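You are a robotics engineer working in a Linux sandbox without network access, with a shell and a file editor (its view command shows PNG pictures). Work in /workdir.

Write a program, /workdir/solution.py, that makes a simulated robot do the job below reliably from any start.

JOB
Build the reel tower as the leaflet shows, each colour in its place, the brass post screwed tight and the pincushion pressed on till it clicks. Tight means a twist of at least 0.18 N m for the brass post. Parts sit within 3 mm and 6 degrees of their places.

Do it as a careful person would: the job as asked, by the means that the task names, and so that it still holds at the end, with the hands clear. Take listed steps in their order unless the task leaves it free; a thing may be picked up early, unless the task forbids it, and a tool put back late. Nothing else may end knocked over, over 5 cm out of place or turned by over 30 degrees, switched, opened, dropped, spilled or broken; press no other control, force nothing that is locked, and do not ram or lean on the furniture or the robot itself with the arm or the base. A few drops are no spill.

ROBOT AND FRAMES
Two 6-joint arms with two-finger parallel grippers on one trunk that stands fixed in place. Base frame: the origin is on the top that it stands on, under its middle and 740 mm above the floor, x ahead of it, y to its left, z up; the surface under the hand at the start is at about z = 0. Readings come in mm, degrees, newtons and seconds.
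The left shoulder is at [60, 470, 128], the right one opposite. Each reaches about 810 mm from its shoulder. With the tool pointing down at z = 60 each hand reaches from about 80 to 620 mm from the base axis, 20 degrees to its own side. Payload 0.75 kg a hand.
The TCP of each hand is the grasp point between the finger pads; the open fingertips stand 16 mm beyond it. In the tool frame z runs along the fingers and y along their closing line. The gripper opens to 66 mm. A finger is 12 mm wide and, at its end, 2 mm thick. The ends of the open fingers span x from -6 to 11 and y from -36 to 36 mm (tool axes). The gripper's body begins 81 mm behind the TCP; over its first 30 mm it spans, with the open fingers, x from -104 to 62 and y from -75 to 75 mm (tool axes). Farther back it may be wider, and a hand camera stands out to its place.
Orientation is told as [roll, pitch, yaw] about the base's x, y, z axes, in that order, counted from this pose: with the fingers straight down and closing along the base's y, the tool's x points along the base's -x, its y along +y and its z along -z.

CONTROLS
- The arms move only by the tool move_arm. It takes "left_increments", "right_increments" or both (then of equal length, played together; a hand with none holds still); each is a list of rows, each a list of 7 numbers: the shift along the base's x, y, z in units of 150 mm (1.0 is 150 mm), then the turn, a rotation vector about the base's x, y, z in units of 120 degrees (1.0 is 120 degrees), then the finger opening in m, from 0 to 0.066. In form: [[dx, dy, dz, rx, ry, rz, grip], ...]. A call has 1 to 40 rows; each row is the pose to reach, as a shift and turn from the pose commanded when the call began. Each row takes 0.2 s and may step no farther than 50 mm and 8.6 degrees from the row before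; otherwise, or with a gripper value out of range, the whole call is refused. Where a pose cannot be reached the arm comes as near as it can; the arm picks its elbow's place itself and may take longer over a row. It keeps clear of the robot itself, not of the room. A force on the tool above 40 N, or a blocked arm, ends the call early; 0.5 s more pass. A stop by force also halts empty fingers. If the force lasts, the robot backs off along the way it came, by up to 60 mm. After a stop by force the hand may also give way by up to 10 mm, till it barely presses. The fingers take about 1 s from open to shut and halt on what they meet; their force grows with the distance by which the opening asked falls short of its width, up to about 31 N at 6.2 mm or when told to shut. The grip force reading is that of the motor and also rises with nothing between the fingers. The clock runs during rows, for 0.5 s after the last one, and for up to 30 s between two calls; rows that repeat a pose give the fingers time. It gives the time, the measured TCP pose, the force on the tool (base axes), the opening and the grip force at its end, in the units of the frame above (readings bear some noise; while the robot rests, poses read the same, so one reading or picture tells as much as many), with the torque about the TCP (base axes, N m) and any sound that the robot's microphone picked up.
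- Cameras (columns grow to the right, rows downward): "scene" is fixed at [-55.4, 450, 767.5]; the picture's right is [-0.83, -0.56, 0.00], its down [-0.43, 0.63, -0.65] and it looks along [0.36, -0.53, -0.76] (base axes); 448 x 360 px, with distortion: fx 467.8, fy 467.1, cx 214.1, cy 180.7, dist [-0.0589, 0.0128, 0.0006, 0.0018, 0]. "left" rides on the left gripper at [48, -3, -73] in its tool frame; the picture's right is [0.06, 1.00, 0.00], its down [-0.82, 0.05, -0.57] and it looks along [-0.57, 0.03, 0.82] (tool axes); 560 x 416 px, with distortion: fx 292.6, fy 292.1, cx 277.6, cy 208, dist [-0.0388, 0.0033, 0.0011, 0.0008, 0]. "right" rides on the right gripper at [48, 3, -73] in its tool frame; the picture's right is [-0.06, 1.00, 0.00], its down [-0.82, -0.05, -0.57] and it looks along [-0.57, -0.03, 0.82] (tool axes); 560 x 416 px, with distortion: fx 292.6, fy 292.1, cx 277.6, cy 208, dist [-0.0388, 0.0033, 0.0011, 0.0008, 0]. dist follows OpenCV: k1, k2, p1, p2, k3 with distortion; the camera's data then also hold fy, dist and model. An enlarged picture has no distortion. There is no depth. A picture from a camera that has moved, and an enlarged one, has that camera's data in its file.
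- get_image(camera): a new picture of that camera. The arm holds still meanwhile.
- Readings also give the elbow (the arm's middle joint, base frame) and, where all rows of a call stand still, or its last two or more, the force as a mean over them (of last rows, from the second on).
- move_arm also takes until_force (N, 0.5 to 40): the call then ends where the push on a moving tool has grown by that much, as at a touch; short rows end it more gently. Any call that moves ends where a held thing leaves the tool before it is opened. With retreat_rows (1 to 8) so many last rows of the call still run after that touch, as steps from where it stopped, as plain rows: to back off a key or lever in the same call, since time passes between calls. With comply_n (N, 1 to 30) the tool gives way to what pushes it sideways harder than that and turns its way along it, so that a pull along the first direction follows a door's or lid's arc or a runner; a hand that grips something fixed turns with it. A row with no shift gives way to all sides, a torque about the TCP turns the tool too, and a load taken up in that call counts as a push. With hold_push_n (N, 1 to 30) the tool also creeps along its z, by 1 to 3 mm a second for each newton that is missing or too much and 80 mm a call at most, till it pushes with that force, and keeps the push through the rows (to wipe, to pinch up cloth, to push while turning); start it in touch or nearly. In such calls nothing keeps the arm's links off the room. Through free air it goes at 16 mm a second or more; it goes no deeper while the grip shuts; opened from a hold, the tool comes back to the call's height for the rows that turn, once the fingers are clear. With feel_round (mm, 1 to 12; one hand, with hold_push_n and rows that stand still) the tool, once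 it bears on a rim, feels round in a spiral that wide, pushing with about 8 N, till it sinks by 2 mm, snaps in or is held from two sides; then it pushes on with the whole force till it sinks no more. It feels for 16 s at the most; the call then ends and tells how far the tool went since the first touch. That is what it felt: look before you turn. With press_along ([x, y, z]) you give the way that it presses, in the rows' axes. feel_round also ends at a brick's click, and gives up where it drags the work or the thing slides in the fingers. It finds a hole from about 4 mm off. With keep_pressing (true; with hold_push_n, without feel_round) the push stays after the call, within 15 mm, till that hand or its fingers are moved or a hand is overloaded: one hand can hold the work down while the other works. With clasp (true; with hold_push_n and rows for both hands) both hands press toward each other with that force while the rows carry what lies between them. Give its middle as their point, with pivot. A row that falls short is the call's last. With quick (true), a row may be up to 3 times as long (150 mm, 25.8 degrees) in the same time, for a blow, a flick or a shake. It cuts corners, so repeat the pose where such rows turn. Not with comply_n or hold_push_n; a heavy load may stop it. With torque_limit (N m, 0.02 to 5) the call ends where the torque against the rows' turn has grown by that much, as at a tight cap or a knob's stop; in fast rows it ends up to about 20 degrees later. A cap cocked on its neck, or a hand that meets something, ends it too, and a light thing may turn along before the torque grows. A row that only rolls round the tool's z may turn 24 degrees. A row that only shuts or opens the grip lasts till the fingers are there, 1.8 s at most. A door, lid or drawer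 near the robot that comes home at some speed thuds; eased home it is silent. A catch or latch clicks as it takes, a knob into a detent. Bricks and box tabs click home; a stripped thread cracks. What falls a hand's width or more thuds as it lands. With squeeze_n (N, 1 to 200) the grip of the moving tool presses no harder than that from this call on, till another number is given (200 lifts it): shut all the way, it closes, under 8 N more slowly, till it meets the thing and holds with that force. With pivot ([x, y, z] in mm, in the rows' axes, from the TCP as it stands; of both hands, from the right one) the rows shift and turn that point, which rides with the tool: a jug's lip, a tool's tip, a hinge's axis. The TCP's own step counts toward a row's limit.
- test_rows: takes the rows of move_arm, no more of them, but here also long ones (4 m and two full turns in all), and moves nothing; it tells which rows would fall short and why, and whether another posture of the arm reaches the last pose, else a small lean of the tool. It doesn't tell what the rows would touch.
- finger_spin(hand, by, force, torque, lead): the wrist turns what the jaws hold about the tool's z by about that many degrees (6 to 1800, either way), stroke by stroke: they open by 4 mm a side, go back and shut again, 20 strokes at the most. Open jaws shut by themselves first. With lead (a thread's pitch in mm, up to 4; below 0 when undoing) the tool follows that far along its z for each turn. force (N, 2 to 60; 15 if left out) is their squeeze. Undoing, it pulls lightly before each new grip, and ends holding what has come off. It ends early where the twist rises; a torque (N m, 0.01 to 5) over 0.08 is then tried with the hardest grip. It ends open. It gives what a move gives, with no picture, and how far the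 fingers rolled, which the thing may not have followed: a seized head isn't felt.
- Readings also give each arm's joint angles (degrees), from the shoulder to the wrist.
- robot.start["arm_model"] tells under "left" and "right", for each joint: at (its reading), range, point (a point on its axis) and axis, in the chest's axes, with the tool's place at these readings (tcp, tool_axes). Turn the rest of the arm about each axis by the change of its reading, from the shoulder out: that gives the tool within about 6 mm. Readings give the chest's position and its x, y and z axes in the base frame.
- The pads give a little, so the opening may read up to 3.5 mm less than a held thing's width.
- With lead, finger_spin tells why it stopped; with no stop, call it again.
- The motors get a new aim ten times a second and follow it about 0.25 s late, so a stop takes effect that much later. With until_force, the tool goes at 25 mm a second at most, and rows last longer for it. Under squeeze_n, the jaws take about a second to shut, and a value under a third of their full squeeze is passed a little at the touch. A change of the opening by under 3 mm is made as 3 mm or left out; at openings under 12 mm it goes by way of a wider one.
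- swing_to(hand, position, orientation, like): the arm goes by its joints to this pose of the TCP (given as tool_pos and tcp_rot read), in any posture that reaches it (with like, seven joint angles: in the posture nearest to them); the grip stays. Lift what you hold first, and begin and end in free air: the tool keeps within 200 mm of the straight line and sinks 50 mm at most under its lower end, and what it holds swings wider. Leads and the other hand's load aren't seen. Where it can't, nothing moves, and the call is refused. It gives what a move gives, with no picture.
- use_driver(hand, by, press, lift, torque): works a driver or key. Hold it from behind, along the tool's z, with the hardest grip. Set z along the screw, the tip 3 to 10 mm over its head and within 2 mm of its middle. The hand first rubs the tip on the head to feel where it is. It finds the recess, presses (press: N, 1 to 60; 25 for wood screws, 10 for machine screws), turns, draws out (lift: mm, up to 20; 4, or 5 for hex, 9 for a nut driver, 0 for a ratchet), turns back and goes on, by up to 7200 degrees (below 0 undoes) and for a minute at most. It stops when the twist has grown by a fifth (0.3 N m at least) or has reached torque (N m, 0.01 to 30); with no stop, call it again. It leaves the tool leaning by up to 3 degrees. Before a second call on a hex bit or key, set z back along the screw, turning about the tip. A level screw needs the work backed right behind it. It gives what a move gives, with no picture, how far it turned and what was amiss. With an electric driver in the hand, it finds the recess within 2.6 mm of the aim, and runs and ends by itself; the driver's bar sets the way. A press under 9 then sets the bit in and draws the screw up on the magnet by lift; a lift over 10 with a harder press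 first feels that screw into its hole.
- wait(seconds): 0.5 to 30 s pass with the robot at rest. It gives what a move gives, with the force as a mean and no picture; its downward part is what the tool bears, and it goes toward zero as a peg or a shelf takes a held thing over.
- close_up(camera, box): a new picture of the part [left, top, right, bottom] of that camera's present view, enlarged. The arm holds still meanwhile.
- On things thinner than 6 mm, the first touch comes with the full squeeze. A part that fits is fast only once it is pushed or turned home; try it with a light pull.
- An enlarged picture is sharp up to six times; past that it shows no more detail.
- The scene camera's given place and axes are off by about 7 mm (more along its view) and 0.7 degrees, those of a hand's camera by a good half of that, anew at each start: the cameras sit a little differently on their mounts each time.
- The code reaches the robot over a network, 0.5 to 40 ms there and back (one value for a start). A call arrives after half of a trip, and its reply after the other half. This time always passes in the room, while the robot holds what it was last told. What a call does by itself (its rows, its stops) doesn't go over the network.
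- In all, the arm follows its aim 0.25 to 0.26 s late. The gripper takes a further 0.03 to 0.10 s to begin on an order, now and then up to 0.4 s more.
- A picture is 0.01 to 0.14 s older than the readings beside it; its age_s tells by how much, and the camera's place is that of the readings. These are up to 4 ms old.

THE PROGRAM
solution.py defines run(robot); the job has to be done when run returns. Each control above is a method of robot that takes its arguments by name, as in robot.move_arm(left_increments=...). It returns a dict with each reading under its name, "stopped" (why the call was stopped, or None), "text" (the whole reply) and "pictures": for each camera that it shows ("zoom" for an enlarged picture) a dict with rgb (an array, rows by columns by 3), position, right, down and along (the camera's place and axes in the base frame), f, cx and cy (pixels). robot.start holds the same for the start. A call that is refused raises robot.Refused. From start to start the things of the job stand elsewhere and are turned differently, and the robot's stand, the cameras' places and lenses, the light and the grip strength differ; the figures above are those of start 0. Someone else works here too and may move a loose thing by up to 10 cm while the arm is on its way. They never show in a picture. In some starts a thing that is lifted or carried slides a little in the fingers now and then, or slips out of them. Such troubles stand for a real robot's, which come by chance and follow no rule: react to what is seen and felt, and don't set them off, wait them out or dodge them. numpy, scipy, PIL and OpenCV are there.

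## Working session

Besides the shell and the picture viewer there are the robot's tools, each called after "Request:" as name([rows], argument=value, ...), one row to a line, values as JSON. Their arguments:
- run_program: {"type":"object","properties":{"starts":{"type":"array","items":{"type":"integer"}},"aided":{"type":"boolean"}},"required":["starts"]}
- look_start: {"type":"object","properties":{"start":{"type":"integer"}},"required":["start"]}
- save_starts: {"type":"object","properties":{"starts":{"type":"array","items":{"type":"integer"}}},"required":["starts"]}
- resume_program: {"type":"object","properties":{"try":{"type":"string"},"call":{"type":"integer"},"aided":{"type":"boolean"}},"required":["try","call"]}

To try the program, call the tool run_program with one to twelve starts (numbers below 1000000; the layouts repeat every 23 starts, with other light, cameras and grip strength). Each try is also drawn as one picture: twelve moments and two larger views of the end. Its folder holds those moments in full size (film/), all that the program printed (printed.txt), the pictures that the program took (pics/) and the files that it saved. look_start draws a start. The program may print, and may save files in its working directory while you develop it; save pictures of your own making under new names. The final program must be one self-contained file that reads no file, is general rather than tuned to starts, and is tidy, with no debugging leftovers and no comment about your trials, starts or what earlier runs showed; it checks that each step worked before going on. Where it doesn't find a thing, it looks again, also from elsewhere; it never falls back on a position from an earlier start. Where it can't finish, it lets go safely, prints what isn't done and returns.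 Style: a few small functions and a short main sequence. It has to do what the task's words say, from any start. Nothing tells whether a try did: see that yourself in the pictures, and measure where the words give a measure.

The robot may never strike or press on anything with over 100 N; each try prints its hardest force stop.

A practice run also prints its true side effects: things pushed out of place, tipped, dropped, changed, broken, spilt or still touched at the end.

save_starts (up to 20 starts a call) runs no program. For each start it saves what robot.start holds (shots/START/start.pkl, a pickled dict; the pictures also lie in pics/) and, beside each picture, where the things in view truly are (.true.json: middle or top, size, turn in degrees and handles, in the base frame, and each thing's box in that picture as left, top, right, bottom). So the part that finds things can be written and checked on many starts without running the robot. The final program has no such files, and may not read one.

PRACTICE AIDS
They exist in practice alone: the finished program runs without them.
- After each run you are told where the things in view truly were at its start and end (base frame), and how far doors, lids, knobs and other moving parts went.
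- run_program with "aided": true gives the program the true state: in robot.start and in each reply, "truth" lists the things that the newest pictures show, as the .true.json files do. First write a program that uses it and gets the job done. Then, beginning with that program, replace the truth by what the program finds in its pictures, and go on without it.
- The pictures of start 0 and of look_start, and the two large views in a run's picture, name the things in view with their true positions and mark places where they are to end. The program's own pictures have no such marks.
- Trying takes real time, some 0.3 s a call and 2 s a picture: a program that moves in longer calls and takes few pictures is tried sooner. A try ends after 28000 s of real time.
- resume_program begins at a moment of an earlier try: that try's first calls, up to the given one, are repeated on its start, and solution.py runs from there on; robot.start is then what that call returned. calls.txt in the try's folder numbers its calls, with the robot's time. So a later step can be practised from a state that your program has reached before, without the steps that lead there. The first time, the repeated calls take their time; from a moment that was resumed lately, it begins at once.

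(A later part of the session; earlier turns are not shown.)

```bash
cd /workdir; cat src/a_geometry.py src/d_arm.py
```

```text
"""Builds the reel tower of the leaflet with two soft arms and their hand cameras.

Lengths are in mm and angles in degrees. A pose is a 4 x 4 matrix in the base frame.
"""
import contextlib
import dataclasses
import functools
import itertools

import cv2
import numpy as np
from scipy.ndimage import gaussian_filter1d, grey_dilation
from scipy.optimize import least_squares
from scipy.spatial import ConvexHull, KDTree
from scipy.spatial.transform import Rotation

X, Y, Z = np.eye(3)
TOOL_DOWN = np.diag([-1., 1, -1])


class Trouble(Exception):
    """A step did not work out."""


# ------------------------------------------------------------------ geometry

def turn(vector):
    """Rotation matrix of a rotation vector."""
    return Rotation.from_rotvec(np.array(vector, float), degrees=True).as_matrix()


def turn_vector(matrix):
    return Rotation.from_matrix(matrix).as_rotvec(degrees=True)


def pose(place=(0, 0, 0), rotation=np.eye(3)):
    matrix = np.eye(4)
    matrix[:3, :3], matrix[:3, 3] = rotation, place
    return matrix


def moved(frame, points):
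    return np.asarray(points) @ frame[:3, :3].T + frame[:3, 3]


def nudged(frame, change):
    """The pose shifted by change[:3] and turned about its own origin by change[3:]."""
    return pose(frame[:3, 3] + change[:3], turn(change[3:]) @ frame[:3, :3])


def shifted(frame, shift):
    return pose(frame[:3, 3] + shift, frame[:3, :3])


def difference(start, end):
    """The change that nudges one pose into another."""
    return np.r_[end[:3, 3] - start[:3, 3], turn_vector(end[:3, :3] @ start[:3, :3].T)]


def unit(vectors):
    return vectors / (np.linalg.norm(vectors, axis=-1, keepdims=True) + 1e-12)


def heading(angles):
    """Level unit vectors at these angles from x."""
    angles = np.radians(angles)
    return np.stack([np.cos(angles), np.sin(angles), 0 * angles], -1)


def bearing(vector):
    return np.degrees(np.arctan2(vector[1], vector[0]))


def angle_between(first, second):
    return np.degrees(np.arccos(np.clip(unit(first) @ unit(second), -1, 1)))


def axes(along, across):
    """Rotation whose z is `along` and whose y is as near as can be to `across`."""
    along = unit(np.asarray(along, float))
    first = unit(np.cross(across, along))
    return np.column_stack([first, np.cross(along, first), along])


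def spun(frame, angle):
    return frame @ pose(rotation=turn(angle * Z))


def turned_like(frame, model, symmetry):
    """A pose, turned about its axis as far toward a model's turn as the symmetry allows."""
    upright = Rotation.align_vectors([frame[:3, 2]], [model[:3, 2]])[0].as_matrix()
    angle = bearing(upright @ model[:3, 0] @ frame[:3, :3])
    return spun(frame, angle if symmetry < 120 else symmetry * round(angle / symmetry))


inverse, length = np.linalg.inv, np.linalg.norm


# ------------------------------------------------------------------ arms

UPPER_ARM, FOREARM, HAND = np.array([60., 0, 300]), 300., 200.
JOINT_LOW = np.array([-100, -40, 14, -168, 12, -168])  # an upper arm that leans back farther can meet the wall
JOINT_HIGH = np.array([120, 66, 170, 168, 122, 168])
PARKED = np.array([0., -20, 80, 0, 110, 0])
FOLDED = 130.  # the bend of the elbow from which the hand comes near the arm's base
WIDE_OPEN = 66.


class Arm:
    """One arm: its kinematics, the errors of its readings and camera, and its moves."""

    def __init__(self, robot, side):
        self.robot, self.side, self.sign = robot, side, 1 if side == "right" else -1
        start = robot.start
        self.shoulder = np.add(start["arm_model"][side]["point"][1], start["chest position"])
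        self.errors = np.zeros(15)  # joint offsets, camera mount shift and turn, shoulder shift
        self.drift = np.eye(4)      # what is left of them at the present posture
        self.sightings = []
        # How each joint gives, in degrees: sag for each N m of load, friction, friction for each N m
        self.give = np.array([[0, .14, .1, .55, .4, 0], [.15, .1, .42, .22, .28, .2], [0, .1, 0, 0, 0, 0]]).T
        self.doubt = np.eye(3) * (.4 * self.give[:, None] + .01) ** 2
        self.lens, self.grey = start["pictures"][side], None
        self.opening = WIDE_OPEN
        self.take_readings(start, np.array(start[side + "_joint angles"])[[0, 1, 3, 4, 5, 6]])
        camera = inverse(self.read_pose) @ self.given_camera(start["pictures"][side])
        self.given_mount = pose([47.7, 2.9 * self.sign, -72.6], camera[:3, :3])
        self.offsets = [self.read_pose[:3, :3] @ (camera - self.given_mount)[:3, 3]]
        self.aim = None
        self.held, self.in_hand, self.span = None, None, 0
        self.heard = ""

    # Kinematics

    def chain(self, joints):
        """The tool's pose, and each joint's axis and place, for true joint angles."""
        rotation, place, axes_, places = np.eye(3), self.shoulder, [], []
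        links = [(self.sign * Z, 0 * X), (Y, UPPER_ARM), (Y, FOREARM * X),
                 (self.sign * X, 0 * X), (Y, 0 * X), (self.sign * X, HAND * X)]
        for (axis, link), angle in zip(links, joints - np.array([0, 0, 90, 0, 0, 0])):
            axes_.append(rotation @ axis)
            places.append(place)
            rotation = rotation @ cv2.Rodrigues(axis * np.radians(angle))[0]
            place = place + rotation @ link
        return pose(place, rotation[:, ::-1] * [-1, 1, 1]), np.array(axes_), np.array(places)

    def unchain(self, tool):
        """Joint angles that give this pose, elbow up, or None."""
        wrist = tool[:3, 3] - HAND * tool[:3, 2] - self.shoulder
        span, upper = length(wrist), length(UPPER_ARM)
        if not 60 < span < upper + FOREARM - .1:
            return None
        at_shoulder = np.degrees(np.arccos((span ** 2 + upper ** 2 - FOREARM ** 2) / (2 * span * upper)))
        at_elbow = np.degrees(np.arccos((upper ** 2 + FOREARM ** 2 - span ** 2) / (2 * upper * FOREARM)))
        crank = angle_between(UPPER_ARM, Z)
        lift, bend = angle_between(wrist, Z) - at_shoulder - crank, 180 + crank - at_elbow
        forearm = turn(bearing(wrist) * Z) @ turn((lift + bend - 90) * Y)
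        rest = forearm.T @ (tool[:3, 2::-1] * [1, 1, -1])
        twist, roll = np.degrees(np.arctan2([rest[1, 0], rest[0, 1]], [-rest[2, 0], rest[0, 2]]))
        return np.array([self.sign * bearing(wrist), lift, bend,
                         self.sign * twist, angle_between(rest[:, 0], X), self.sign * roll])

    def tool_at(self, joints, errors=None):
        """The true pose of the tool at these readings of the joints."""
        errors = self.errors if errors is None else errors
        return self.drift @ shifted(self.chain(joints + errors[:6])[0], errors[12:])

    def joints_for(self, tool):
        """The readings at which the tool truly has this pose, or None where it is out of reach."""
        joints = self.unchain(shifted(inverse(self.drift) @ tool, -self.errors[12:]))
        if joints is not None:
            joints = joints - self.errors[:6]
            return joints if ((joints > JOINT_LOW) & (joints < JOINT_HIGH)).all() else None

    def mount(self, errors=None):
        return nudged(self.given_mount, (self.errors if errors is None else errors)[6:12])

    @property
    def tool(self):
        return self.tool_at(self.joints)

    @property
    def load(self):
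        """The pose of what the fingers hold."""
        return self.tool @ self.in_hand

    @property
    def holding(self):
        return self.held is not None and abs(self.width - self.span + 1.5) < 6 and self.width > 2.5

    @property
    def rolled(self):
        return self.sign * self.joints[5]

    @property
    def parked(self):
        return abs(self.joints - PARKED).max() < 5

    def causes(self, joints, direction, push=0):
        """What makes each joint give, when it moves in this direction and the tool pushes down so hard."""
        tool, axes_, places = self.chain(joints)
        weights = [(7.8, places[1:3].mean(0), 1), (6.9, places[2:4].mean(0), 2), (8.8, moved(tool, [-10, 0, -110]), 5),
                   ((self.held.kind.weight if self.held else 0) - push, moved(tool, 10 * Z), 5)]
        load = sum(np.einsum("ij,ij->i", np.cross(middle - places, -Z), axes_) * (np.arange(6) <= last) * weight
                   for weight, middle, last in weights) / 1000
        return np.c_[load, -direction, -direction * abs(load)]

    def aim_for(self, joints, direction=np.zeros(6), push=0):
        return self.chain(joints - (self.causes(joints, direction, push) * self.give).sum(1))[0]

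    def learn_give(self, joints, direction):
        """Learns from how far a free move has ended off these joint readings."""
        for k, causes in enumerate(self.causes(joints, direction)):
            if abs(direction[k]) > .99 and abs(self.joints[k] - joints[k]) < 1.5:
                gain = self.doubt[k] @ causes / (causes @ self.doubt[k] @ causes + .3 ** 2)
                self.give[k] += gain * (self.joints[k] - joints[k])
                self.doubt[k] -= np.outer(gain, causes @ self.doubt[k])

    # Readings and pictures

    def take_readings(self, reply, near):
        """Keeps a reply, and works out the joint angles more finely than they are told."""
        self.reply = reply
        self.width = reply[self.side + "_grip_width"]
        angles = Rotation.from_euler("xyz", reply[self.side + "_tcp_rot"], degrees=True)
        self.take_pose(pose(reply[self.side + "_tool_pos"], angles.as_matrix() @ TOOL_DOWN), near)

    def take_pose(self, read_pose, near):
        self.read_pose, joints = read_pose, self.unchain(read_pose)
        self.joints = joints if joints is not None and abs(joints - near).max() < 2 else near

    def call(self, control, **arguments):
        try:
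            reply = getattr(self.robot, control)(**arguments)
        except self.robot.Refused as refusal:
            self.aim = None
            raise Trouble(f"the {self.side} arm refused: {refusal}") from refusal
        self.heard += str(reply.get("heard") or "")
        self.take_readings(reply, np.array(reply[self.side + "_joint angles"])[[0, 1, 3, 4, 5, 6]])
        return reply

    @staticmethod
    def given_camera(picture):
        rotation = Rotation.from_matrix(np.column_stack([picture[k] for k in ("right", "down", "along")]))
        return pose(picture["position"], rotation.as_matrix())

    def box_around(self, points):
        """The part of the picture that holds these points, or None if that is most of it."""
        view = View(self.lens, self.tool @ self.mount())
        pixels = view.project(points).clip(0, view.size - 1)
        half = view.size / 2 * np.clip(((np.ptp(pixels, axis=0) + 16) / view.size).max(), 1 / 6, 1)
        middle = ((pixels.min(0) + pixels.max(0)) / 2).clip(half, view.size - half)
        return np.r_[middle - half, middle + half].round().astype(int).tolist() if half[0] < .45 * view.size[0] else None

    def look(self, points=None):
        """A picture of the hand's camera: the whole view, or an enlarged part that holds these points."""
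        box = None if points is None else self.box_around(points)
        reply = self.robot.close_up(camera=self.side, box=box) if box else self.robot.get_image(camera=self.side)
        return self.view_of(reply["pictures"]["zoom" if box else self.side])

    def view_of(self, picture):
        """A picture tells the tool's pose more finely than a reply does, but for a steady offset."""
        told = self.given_camera(picture) @ inverse(self.given_mount)
        self.offsets.append(told[:3, 3] - self.reply[self.side + "_tool_pos"])
        self.take_pose(shifted(told, -np.median(self.offsets, 0)), self.joints)
        return View(picture, self.tool @ self.mount(), [(fingers(self.width + 1.3, 1.3), self.tool)], self.grey)

    def misfits(self, errors, foot):
        """How badly these errors of the arm and this pose of the foot explain its sightings."""
        mount = self.mount(errors)
        gaps = [difference(foot, self.tool_at(joints, errors) @ mount @ seen) / [.4, .4, .4, .12, .12, .12]
                for joints, seen in self.sightings]
        return np.r_[np.ravel(gaps), errors / [1, .7, .7, 3, 3, 3, 4, 4, 6, .4, .4, .4, 3, 3, 1]]

    # Moves

    def restate_aim(self):
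        """Gives the arm a known aim where it stands, as rows count from the last aim."""
        self.aim = self.aim_for(self.joints)
        angles = Rotation.from_matrix(self.aim[:3, :3] @ TOOL_DOWN).as_euler("xyz", degrees=True)
        self.call("swing_to", hand=self.side, position=self.aim[:3, 3].tolist(), orientation=angles.tolist(),
                  like=self.reply[self.side + "_joint angles"])

    def rows(self, changes):
        return {self.side + "_increments": [[*(change[:3] / 150), *(change[3:] / 120), self.opening / 1000] for change in changes]}

    def admits(self, tool):
        """Whether the robot, which has its own rule for keeping clear of its base, lets the hand take this pose."""
        joints = self.joints_for(tool)
        if joints[2] > FOLDED:
            unfolded = joints - 40 * np.eye(6)[2]
            path = [*np.linspace(self.joints, unfolded, 20), *np.linspace(unfolded, joints, 10)]
            changes = [difference(self.read_pose if self.aim is None else self.aim, self.chain(step)[0]) for step in path]
            with contextlib.suppress(self.robot.Refused):
                return f"{len(path)} (row" not in self.robot.test_rows(**self.rows(changes))["text"]
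        return True

    def send(self, changes, **options):
        """One call of rows, each a change from the present aim."""
        reply = self.call("move_arm", **self.rows(changes), **options)
        short = "out of reach" in reply["text"]
        self.aim = None if reply["stopped"] or short or self.aim is None else nudged(self.aim, changes[-1])
        if short:
            raise Trouble(f"the {self.side} hand falls short")
        return reply

    def follow(self, path, push=None):
        """Goes through joint readings, aiming off for sag and friction; `push` (N) is for moves that touch."""
        if self.aim is None:
            self.restate_aim()
        aims, last = [self.aim], self.joints
        for joints in path:
            direction, last = np.tanh((joints - last) / .05), joints
            change = difference(aims[-1], self.aim_for(joints, direction, push or 0))
            count = int(max(length(change[:3]) / 45, length(change[3:]) / 8.2)) + 1
            aims += [nudged(aims[-1], change * k / count) for k in range(1, count + 1)]
        for first in range(1, len(aims), 20):
            reply = self.send([difference(self.aim, aim) for aim in aims[first:first + 20]])
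            if reply["stopped"]:
                raise Trouble(f"the {self.side} arm was stopped: {reply['stopped']}")
        if push is None:
            self.learn_give(last, direction)
            self.aim = self.aim if abs(self.joints - last).max() < 3 else None
        note("follow", self, last, direction, push)  # dev

    def joint_path(self, start, end):
        change = difference(self.chain(start)[0], self.chain(end)[0])
        count = int(np.ceil(max(length(change[:3]) / 34, length(change[3:]) / 6.5, abs(end - start).max() / 6.5) - .001))
        return [start + (end - start) * k / count for k in range(1, count + 1)]

    def line_path(self, start, end, step=15):
        """Joint readings along a straight line of the tool, or None where it leaves the reach."""
        change = difference(start, end)
        count = int(max(length(change[:3]) / step, length(change[3:]) / 5)) + 1
        path = [self.joints_for(nudged(start, change * k / count)) for k in range(1, count + 1)]
        if all(joints is not None for joints in path) and abs(np.diff(path, axis=0)).max(initial=0) < 40:
            return path

    def glide(self, tool, step=12, within=None, push=None):
        """Takes the tool straight to a pose, and corrects till it is within so many millimetres."""
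        path = self.line_path(self.tool, tool, step)
        if path is None:
            raise Trouble(f"the {self.side} hand cannot reach there")
        self.follow(path, push)
        for _ in range(4 if within else 0):
            if length(self.tool[:3, 3] - tool[:3, 3]) > within:
                self.follow(path[-1:], push)

    def levers(self, point):
        """How a point that rides with the tool moves for a degree of each joint."""
        _, axes_, places = self.chain(self.joints + self.errors[:6])
        return np.cross(np.radians(axes_), point - places)

    def line_up(self, mouth, gap, within):
        """Brings the load's lower end to where lowering the shoulder alone takes it to the mouth.

        Only the wrist is used, as joints at rest are held exactly by their friction.
        """
        for _ in range(10):
            tip = self.load[:3, 3]
            levers = self.levers(tip)
            down = levers[1] / -levers[1, 2]
            slant = levers[3:5] + levers[3:5, 2:] * down
            miss = (mouth - tip - (tip - mouth)[2] * down)[:2]
            note("line_up", miss, (tip - mouth)[2])  # dev
            if length(miss) < within:
                break
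            change = np.zeros(6)
            change[3:5] = np.linalg.solve(slant[:, :2].T, miss).clip(-1.5, 1.5)
            change[3:5] *= abs(change[3:5]) * length(slant, axis=1) > .5 * within
            height = (tip + change @ levers - mouth)[2]
            change[1] = (gap - height) / levers[1, 2] * (not .5 * gap < height < 2 * gap)
            self.follow([self.joints + change])

    def lower_shoulder(self, depth, push):
        """Lowers the tool by the shoulder alone."""
        change = np.eye(6)[1] * depth / -self.levers(self.tool[:3, 3])[1, 2]
        self.follow([self.joints + change * k / 3 for k in (1, 2, 3)], push)

    def roll(self, angle, step, sink=0, **options):
        """Turns the hand alone about its axis, clockwise from behind, while it aims so far down."""
        if self.aim is None:
            self.restate_aim()
        count = int(np.ceil(abs(angle) / step))
        return self.send([np.r_[-sink * min(k / 4, 1) * Z, self.aim[:3, 2] * angle * k / count] for k in range(1, count + 1)], **options)

    def relax(self):
        self.follow([self.joints], push=0)

    def grip(self, opening, squeeze=200):
        self.opening = float(np.clip(opening, 0, WIDE_OPEN))
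        self.send([np.zeros(6)], squeeze_n=squeeze)
```

```bash
cd /workdir; cat src/e_bench.py src/h_main.py
```

```text
# ------------------------------------------------------------------ planning

# The plane in which the leaflet leans behind the mat
LEAFLET = np.array([(229 + .506 * height, across, height - 35) for height in range(0, 270, 12) for across in range(-300, 301, 12)])
# The trunk and the arms' bases
ROBOT = np.vstack([ring(radius, height, centre, 60) for centre, radius, low, high in
                   [((0, 0), 60, 0, 70), ((0, 0), 28, 70, 500)]
                   + [((60, side), *drum) for side in (-470, 470) for drum in ((104, 0, 20), (70, 20, 170))]
                   for height in range(low, high + 1, 10)])
WALLS = np.array([705., 715.])  # how far ahead and to either side the room is free
TALLEST = 125.
APPROACH = 50.
GAPES = 19., 9.  # how much wider than a part the fingers open to take it, and where there is little room


@dataclasses.dataclass(eq=False)
class Seat:
    """A place for a part: `offset` is its pose on the `base`, into or onto which it goes by `depth`."""
    part: Part
    base: Part
    offset: np.ndarray
    depth: float = 0
    lead: float = 0  # how much higher still the part has to come in
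    snug: float = 0  # the last of the depth, which takes more than a light push
    landmark: Part = None  # what to take bearings from where the base is too small for that
    tries: int = 0

    @property
    def frame(self):
        return self.base.frame @ self.offset

    @property
    def symmetry(self):
        return self.part.kind.symmetry if self.depth else self.part.kind.step

    def turned_like(self, model):
        return turned_like(self.frame, model, self.symmetry)

    def has_part(self, within, lean=0):
        """Whether the part stands on the seat's axis, no more than so far above its place; the tower may lean so much."""
        local = inverse(self.frame) @ self.part.frame
        aside = 4 + np.radians(lean) * max(self.frame[2, 3] - MAT_TOP - FOOT_HEIGHT, 0)
        return length(local[:2, 3]) < aside and angle_between(local[:3, 2], Z) < 6 + lean and -6 < local[2, 3] < within

    @property
    def started(self):
        return self.has_part(self.depth - 3, 9)


@dataclasses.dataclass
class Plan:
    """How an arm takes a part, seen as at `start`, and puts it in a seat, turned as at `goal`."""
    cost: float = np.inf
    seat: Seat = None
    arm: Arm = None
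    start: np.ndarray = None
    grip: np.ndarray = None
    goal: np.ndarray = None


def cheapest(plans):
    return min(plans, key=lambda plan: plan.cost, default=Plan())


class Bench:
    """Both arms and all that is known to stand on the table; plans moves that keep clear of it."""

    def __init__(self, robot):
        self.right, self.left = self.arms = [Arm(robot, side) for side in ("right", "left")]
        self.foot, self.rack = Part("foot", FOOT, "wood", loose=False), Part("peg rack", RACK, "walnut", loose=False)
        self.parts = [self.foot, self.rack, Part("block", BLOCK, "walnut", loose=False)]
        self.surveyed, self.gape = False, GAPES[0]
        self.tried = []  # the tool's poses at the grips since a part was last fitted

    def add(self, name, kind, colour):
        self.parts.append(Part(name, kind, colour))
        return self.parts[-1]

    def floor(self, points):
        """The height of the mat or the table under these points."""
        local = moved(inverse(self.foot.frame), points)[..., :2]
        return MAT_TOP * ((local > MAT[0]) & (local < MAT[1])).all(-1)

    def level(self, place):
        """The height of whatever a thing at this place would lie on."""
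        tops = [(part, part.corners[:, 2].max()) for part in self.known() if part.kind.flat]
        return max([self.floor(place)] + [top for part, top in tops if part.distance(np.array([*place[:2], top - 2])) < -1])

    def known(self, *left_out):
        return [part for part in self.parts if part.frame is not None and part not in left_out]

    def shapes(self, *left_out):
        return [(part.kind.shape, part.frame) for part in self.known(*left_out)]

    def obstacles(self, *left_out):
        leaflet = moved(self.foot.frame, LEAFLET) if self.foot.frame is not None else np.full((1, 3), 9999.)
        return np.vstack([leaflet, ROBOT] + [moved(part.frame, part.kind.shape.skin) for part in self.known(*left_out)])

    def clearance(self, arm, joints, points, opening, loaded=False):
        """How near the hand, its load and the forearm come to these points; how near the hand comes to the floor."""
        tool, hand = arm.tool_at(joints), hand_shape(round(opening))
        elbow, wrist = arm.chain(joints)[2][2:4]
        high = points[points[:, 2] > min(elbow[2], wrist[2]) - 80] - elbow
        forearm = length(high - (high @ (wrist - elbow) / FOREARM ** 2).clip(0, 1)[:, None] * (wrist - elbow), axis=1) - 42
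        gaps, lows = [forearm.min(initial=40)], []
        for shape, frame in [(hand, tool)] + ([(arm.held.kind.shape, tool @ arm.in_hand)] if loaded else []):
            corners = moved(frame, shape.corners)
            near = points[((points > corners.min(0) - 30) & (points < corners.max(0) + 30)).all(1)]
            gaps += [shape.distance(moved(inverse(frame), near)).min(initial=40), (WALLS - abs(corners[:, :2])).min()]
            lows.append((corners[:, 2] - (self.floor(corners) if self.surveyed else TALLEST)).min())
        return min(gaps), min(lows)

    @staticmethod
    def awkwardness(joints):
        """A cost for postures near the joints' limits, a straight wrist or a stretched elbow."""
        room = np.minimum(joints - JOINT_LOW, JOINT_HIGH - joints)
        return abs(joints[3]) / 30 + abs(joints[5]) / 120 + (np.clip(1 - room / [10, 10, 25, 25, 20, 25], 0, 1) ** 2).sum() * 12

    def pose_cost(self, arm, tools, points, opening):
        """A cost for going through these poses of the tool; infinite where one is out of reach or bumps."""
        path = [arm.joints_for(tool) for tool in tools]
        if any(joints is None for joints in path) or abs(path[-1] - path[0]).max() > 50:
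            return np.inf
        gap, low = np.min([self.clearance(arm, joints, points, opening) for joints in path], 0)
        if gap < 1.5 or low < -1:
            return np.inf
        return max(map(self.awkwardness, path)) + 40 * np.clip(1 - gap / 14, 0, 1) ** 2 + 2 * max(5 - low, 0)

    def take_cost(self, arm, tool, points, width):
        if abs(tool[2, 1]) > .55 or tool[2, 2] > -.4:
            return np.inf
        line = [shifted(tool, -back * tool[:3, 2]) for back in (0, APPROACH / 2, APPROACH)]
        repeats = sum(length((tool - other) * [60, 60, 60, 1]) < 30 for other in self.tried)
        return self.pose_cost(arm, line, points, min(width + self.gape, WIDE_OPEN)) + 25 * abs(tool[2, 1]) + 6 * repeats

    def put_cost(self, arm, tool, points, width):
        if tool[2, 2] > -.38:
            return np.inf
        return self.pose_cost(arm, [shifted(tool, height * Z) for height in (0, 25, 60)], points, width + 12)

    def plan(self, seat, grips=None):
        """The cheapest way for either arm to take a part and put it in this seat."""
        part, kind = seat.part, seat.part.kind
        points, best, steps = self.obstacles(part), Plan(), np.arange(0, 360, kind.step)
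        turns = steps - steps[:, None]
        underneath = (part.distance(points) < 22) & (points[:, 2] < part.corners[:, 2].min() + 3)
        starts = [part.frame] + [part.frame @ kind.flip] * kind.reversible
        sunk = pose(np.clip((self.floor(part.corners) - part.corners[:, 2]).max(), 0, 5) * Z)  # by an error of sight
        for grip, arm, start in itertools.product(grips or [*kind.grips, *kind.lying_grips * part.lying], self.arms, starts):
            cost, width = angle_between(grip[:3, 2], -Z) / 8 + 4 * (grip[2, 0] > .1), kind.width(grip)
            angles = steps + bearing(start[2]) * part.lying  # so that one of them closes on the level
            if cost < best.cost:
                tools = [sunk @ spun(start, angle) @ grip for angle in angles]
                cost = cost + np.array([[self.take_cost(arm, tool, points[~underneath], width)] for tool in tools])
            if cost.min() < best.cost:
                cost = cost + [self.put_cost(arm, spun(seat.frame, angle) @ grip, points, width) for angle in angles]
                cost[turns % seat.symmetry > 0] = np.inf
            while cost.min() < best.cost:
                take, put = np.unravel_index(cost.argmin(), cost.shape)
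                if not arm.admits(tools[take]):
                    cost[take] = np.inf
                elif not arm.admits(spun(seat.frame, angles[put]) @ grip):
                    cost[:, put] = np.inf
                else:
                    best = Plan(cost.min(), seat, arm, start, spun(np.eye(4), angles[take]) @ grip, spun(seat.frame, turns[take, put]))
        return best

    def plan_with_load(self, arm, seat, margin=25):
        """A plan for the load as it sits: turned as it is, unless another turn is easier by a margin."""
        goal, points = seat.turned_like(arm.load), self.obstacles(arm.held)
        return cheapest(Plan(self.put_cost(arm, spun(goal, angle) @ inverse(arm.in_hand), points, arm.width) + margin * (angle > 0),
                             seat, arm, goal=spun(goal, angle)) for angle in range(0, 360, seat.symmetry))

    def viewpoint(self, arm, point, distance, swing=0, tilt=-15, subject=None):
        """A cost, and a tool pose near this swing and tilt from which the free half of the picture shows a point."""
        from_point, options = pose(-moved(arm.mount(), distance * turn(17 * X) @ Z)), []
        for azimuth, lean in itertools.product(range(-180, 180, 30), range(-30, 61, 15)):
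            tool = tilted(point, bearing(point - arm.shoulder) + azimuth, lean) @ from_point
            joints = arm.joints_for(tool)
            if joints is not None:
                options.append((abs(azimuth - swing) / 30 + abs(lean - tilt) / 8 + self.awkwardness(joints) / 2, tool, joints))
        points = self.obstacles(arm.held)
        for cost, tool, joints in sorted(options, key=lambda option: option[0]):
            eye = moved(tool, arm.mount()[:3, 3])
            hidden = any(part.kind.shape.hides(moved(inverse(part.frame), eye), moved(inverse(part.frame), [point + 3 * Z]))[0]
                         for part in self.known(subject, arm.held))
            if not hidden and min(self.clearance(arm, joints, points, WIDE_OPEN)) > 22:
                return cost, tool
        return np.inf, None

    def face(self, point, distance, arms=None, **wishes):
        """Points a camera at a point; gives the arm that found that easiest, or None if none can."""
        options = [(*self.viewpoint(arm, point, distance, **wishes), arm) for arm in arms or self.arms]
        _, tool, arm = min(options, key=lambda option: option[0] + 2 * option[2].parked)
        if tool is not None:
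            arm.opening = WIDE_OPEN
            self.travel(arm, tool)
            return arm

    def park(self, *arms):
        for arm in arms:
            if not arm.parked:
                arm.drift = np.eye(4)
                self.lift_over(arm, arm.tool_at(PARKED))

    @staticmethod
    def joints_above(arm, tool, height):
        """Joint readings with the tool raised to a height, and drawn in or out as far as the reach asks."""
        outward = heading(bearing(tool[:3, 3] - arm.shoulder))
        for shift in sorted(range(-200, 100, 15), key=abs):
            joints = arm.joints_for(shifted(tool, max(height - tool[2, 3], 0) * Z + shift * outward))
            if joints is not None:
                return joints

    def travel(self, arm, tool):
        """Takes one hand to a pose in free air, with the other out of its way."""
        self.park(*(other for other in self.arms if other is not arm))
        if length(tool[:3, 3] - arm.tool[:3, 3]) > 100:
            arm.drift = np.eye(4)
        self.lift_over(arm, tool)

    def lift_over(self, arm, tool):
        """Takes the hand over everything in between to a pose."""
        start, end, points = arm.joints, arm.joints_for(tool), self.obstacles(arm.held)
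        if end is None:
            raise Trouble(f"the {arm.side} hand cannot reach there")

        def gap(joints):
            return self.clearance(arm, joints, points, max(arm.width, arm.opening), arm.held is not None)

        needed, lowest = np.minimum(np.minimum(gap(start), gap(end)) - 3, [18, 130])
        far = length(tool[:2, 3] - arm.tool[:2, 3]) > 110
        routes = []
        for height in range(0, 420, 30):
            up, over = (self.joints_above(arm, ends, height) for ends in (arm.tool, tool))
            if up is None or over is None or 0 < height < min(arm.tool[2, 3], tool[2, 3]):
                continue
            legs = [arm.joint_path(*leg) for leg in ((start, up), (up, over), (over, end))]
            legs[1] = legs[1] or [over]
            gaps = [np.reshape([gap(joints) for joints in leg], (-1, 2)) for leg in legs]
            slack = min(np.vstack(gaps)[:, 0].min() - needed, np.vstack(gaps)[:, 1].min() - lowest,
                        gaps[1][len(gaps[1]) // 4:len(gaps[1]) * 3 // 4 + 1, 1].min() - 70 * far)
            routes.append((slack, sum(legs, [])))
            if slack >= 0:
                break
        if not routes:
            raise Trouble(f"the {arm.side} hand finds no way there")
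        arm.follow(max(routes, key=lambda route: route[0])[1])


# ------------------------------------------------------------------ building

FOOT_COLOURS, TIER_COLOURS = ("yellow", "orange", "red", "blue", "green"), ("pink", "purple", "white")
EASY, REGRIP = 30., 12.  # a plan's cost under which no better one is looked for, and that of one more grip
MOST_TRIES = 7


def pegs_and_reels(bench, base, holes, colours, depth):
    """The leaflet's two steps for the holes of the foot or the tier."""
    pegs, reels = [], []
    for hole, colour in sorted(zip(holes, colours), key=lambda pair: pair[0][1]):
        peg = bench.add(f"peg for the {colour} reel", PEG, "walnut")
        pegs.append(Seat(peg, base, pose(hole - depth * Z), depth))
        reels.append(Seat(bench.add(f"{colour} reel", REEL, colour), peg, pose(depth * Z), 62 - depth, landmark=base))
    return [pegs, reels]


def leaflet_steps(bench):
    """The seats of each step of the leaflet."""
    column, tier = bench.add("column", COLUMN, "wood"), bench.add("tier", TIER, "wood")
    post, cushion = bench.add("brass post", POST, "brass"), bench.add("pincushion", CUSHION, "velvet")
    upper = pegs_and_reels(bench, tier, TIER_HOLES + 14 * Z, TIER_COLOURS, 11)  # listed first, they get the nearest pegs
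    return [*pegs_and_reels(bench, bench.foot, FOOT_HOLES, FOOT_COLOURS, 14),
            [Seat(column, bench.foot, pose(-13 * Z), 13)],
            [Seat(tier, column, pose(88 * Z), 13.5, lead=13.5, landmark=bench.foot)],
            [Seat(post, column, pose(102 * Z), 13, snug=5, landmark=tier)],
            *upper,
            [Seat(cushion, post, pose(52 * Z), 8, snug=2.5)]]


def free_places(bench, arm, part, lying):
    """Poses on the mat in which an arm can leave a part, the roomiest and handiest first."""
    points, ranked, chosen = bench.obstacles(part), [], []
    spots = box_corners(*(np.arange(low + 40, high - 39, 30) for low, high in MAT.T), [-FOOT_HEIGHT])
    for place, skew in itertools.product(moved(bench.foot.frame, spots), (35, -35) if lying else [0]):
        outward = bearing(place - arm.shoulder)
        rotation = turn((outward + skew) * Z) @ turn(-90 * lying * Y)
        frame = pose(place - (rotation @ part.kind.middle) * [1, 1, 0] - (part.kind.shape.corners @ rotation[2]).min() * Z, rotation)
        taken = np.r_[moved(frame, part.kind.shape.corners[::9]), [place + 70 * rotation[:, 2]]]
        room = KDTree(taken[:, :2]).query(points[:, :2], distance_upper_bound=90)[0].clip(0, 90).min()
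        joints = arm.joints_for(tilted(place + 70 * Z, outward))
        if room > 15 and joints is not None:
            ranked.append((bench.awkwardness(joints) - room / 7 + max(place[1], 0) / 25, frame))
    for _, frame in sorted(ranked, key=lambda pair: pair[0]):
        chosen += [frame] * all(length(frame - other) > 45 for other in chosen)
    return chosen


def spare_seats(bench, part, lying=False):
    """Where to put a part for a new grip: on the mat or, to stand a peg, in a free hole of the rack."""
    if part.kind is PEG and not lying:
        seats = [Seat(part, bench.rack, pose(hole), 12.5) for hole in RACK_HOLES if bench.rack.frame is not None]
        return [seat for seat in seats if length(bench.obstacles(part) - moved(seat.frame, 40 * Z), axis=1).min() > 15]
    frames = free_places(bench, bench.right, part, lying)[:7] + free_places(bench, bench.left, part, lying)[:4]
    return [Seat(part, bench.foot, inverse(bench.foot.frame) @ frame) for frame in frames]


def upright_plan(bench, seat):
    """The way straight to the seat or, where that is awkward, to a place where the part stands for a new grip."""
    best = bench.plan(seat, FITTING_GRIPS.get(seat.part.kind))
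    for spare in spare_seats(bench, seat.part) if best.cost > EASY else []:
        if best.cost > EASY:
            plan = bench.plan(spare)
            best = cheapest([best, dataclasses.replace(plan, cost=plan.cost + REGRIP)])
    return best


def choose_plan(bench, seat):
    """The next move for a part; one that lies where it cannot well be stood up is first laid somewhere else."""
    part, best = seat.part, upright_plan(bench, seat)
    for spare in spare_seats(bench, part, lying=True) if part.lying and best.cost > 2 * EASY else []:
        if best.cost > 2 * EASY and (plan := bench.plan(spare)).cost < best.cost:
            before, part.frame = part.frame, plan.goal
            plan.cost += upright_plan(bench, seat).cost
            best, part.frame = cheapest([best, plan]), before
    return best


def put_aside(bench, arm, seat, goal):
    seat.part.frame = enter(bench, arm, seat, goal)
    let_go(arm)


def fit_part(bench, seat):
    """Puts a part in its seat and checks it there, or only puts it aside where it needs another grip."""
    part = seat.part
    locate(bench, part)
    started = seat.started
    for bench.gape in GAPES:
        plan = choose_plan(bench, seat)
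        note("plan", "started" if started else "", part, plan)  # dev
        if plan.cost < np.inf:
            break
    else:
        part.forget()
        raise Trouble(f"no hand can get at the {part.name}")
    arm = plan.arm
    bench.tried.append(plan.start @ plan.grip)
    grasp(bench, plan)
    goal = seat.turned_like(part.frame)
    if started:
        slides_home(arm, seat, goal)
    else:
        arm.glide(shifted(arm.tool, 28 * Z), push=0)
        if part.kind is CUSHION:  # its outline is hard to make out over the tower
            look_at_load(bench, arm, [arm.look(load_corners(arm))])
        if plan.seat is not seat:
            return put_aside(bench, arm, plan.seat, plan.goal)
        arm.heard = ""
        goal = enter(bench, arm, seat, plan.goal)
    if part.kind is POST:
        screw_tight(arm, goal)
    part.frame = goal
    let_go(arm)
    look_back(bench, arm, part)
    if part.kind is CUSHION and seat.started:
        click_on(bench, arm, part)
    elif not seat.has_part(2.5):
        raise Trouble(f"the {part.name} is not home")
    part.frame, part.loose, bench.tried = turned_like(part.frame, seat.frame, part.kind.symmetry), False, []


def lay_down(bench, arm):
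    """Puts the load on a free place: upright if the hand can do that, else on its side, else as it is."""
    part = arm.held
    for lying in [False, True][:1 + bool(part.kind.lying_grips)]:
        plan = cheapest(bench.plan_with_load(arm, seat, 0) for seat in spare_seats(bench, part, lying))
        if plan.cost < 2 * EASY and arm.holding:
            with contextlib.suppress(Trouble):
                put_aside(bench, arm, plan.seat, plan.goal)
        if not arm.holding:
            return
    spot = spare_seats(bench, dataclasses.replace(part, kind=REEL))[0].frame[:3, 3]
    lowest = np.r_[moved(arm.load, part.kind.shape.corners), moved(arm.tool, hand_shape(round(arm.width)).corners)][:, 2].min()
    tool = shifted(arm.tool, spot - [*arm.load[:2, 3], lowest])
    bench.travel(arm, shifted(tool, 40 * Z))
    arm.glide(tool, push=0)


def recover(bench, seat):
    """Gets the hands empty after a mishap, and notes where to look for what they held."""
    for arm in bench.arms:
        part = arm.held
        if part is None:
            continue
        with contextlib.suppress(Trouble):
            arm.grip(0)
            part.frame = arm.load
            if arm.holding and not (part is seat.part and seat.started):
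                arm.glide(shifted(arm.tool, 25 * Z), push=0)
                lay_down(bench, arm)
        if arm.held:
            part.frame, holding = arm.load, arm.holding
            if part is seat.part and length(part.frame[:2, 3] - seat.frame[:2, 3]) < 8:
                part.frame = seat.turned_like(part.frame)
            elif not holding:
                part.forget()
            with contextlib.suppress(Trouble):
                let_go(arm)


def build(bench, steps):
    """Works through the leaflet's steps in their order, trying again after each mishap."""
    for seats in steps:
        while pending := [seat for seat in seats if seat.part.loose]:
            seat = min(pending, key=lambda seat: seat.tries)
            note("step", bench, steps, seat)  # dev
            if seat.tries >= MOST_TRIES:
                raise Trouble(f"the {seat.part.name} cannot be fitted")
            seat.tries += 1
            try:
                fit_part(bench, seat)
            except Trouble as trouble:
                print(f"Trying again: {trouble}.")
                note("TROUBLE", trouble)  # dev
                recover(bench, seat)


def run(robot):
    bench = Bench(robot)
    steps = leaflet_steps(bench)
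    try:
        calibrate(bench)
        survey(bench)
        build(bench, steps)
    except Trouble as trouble:
        print(f"Stopping: {trouble}.")
    for arm in bench.arms * 2:
        with contextlib.suppress(Trouble):
            bench.park(arm)
    undone = [seat.part.name for seats in steps for seat in seats if seat.part.loose]
    print("Not fitted: " + ", ".join(undone) + "." if undone else "The tower is built.")
```

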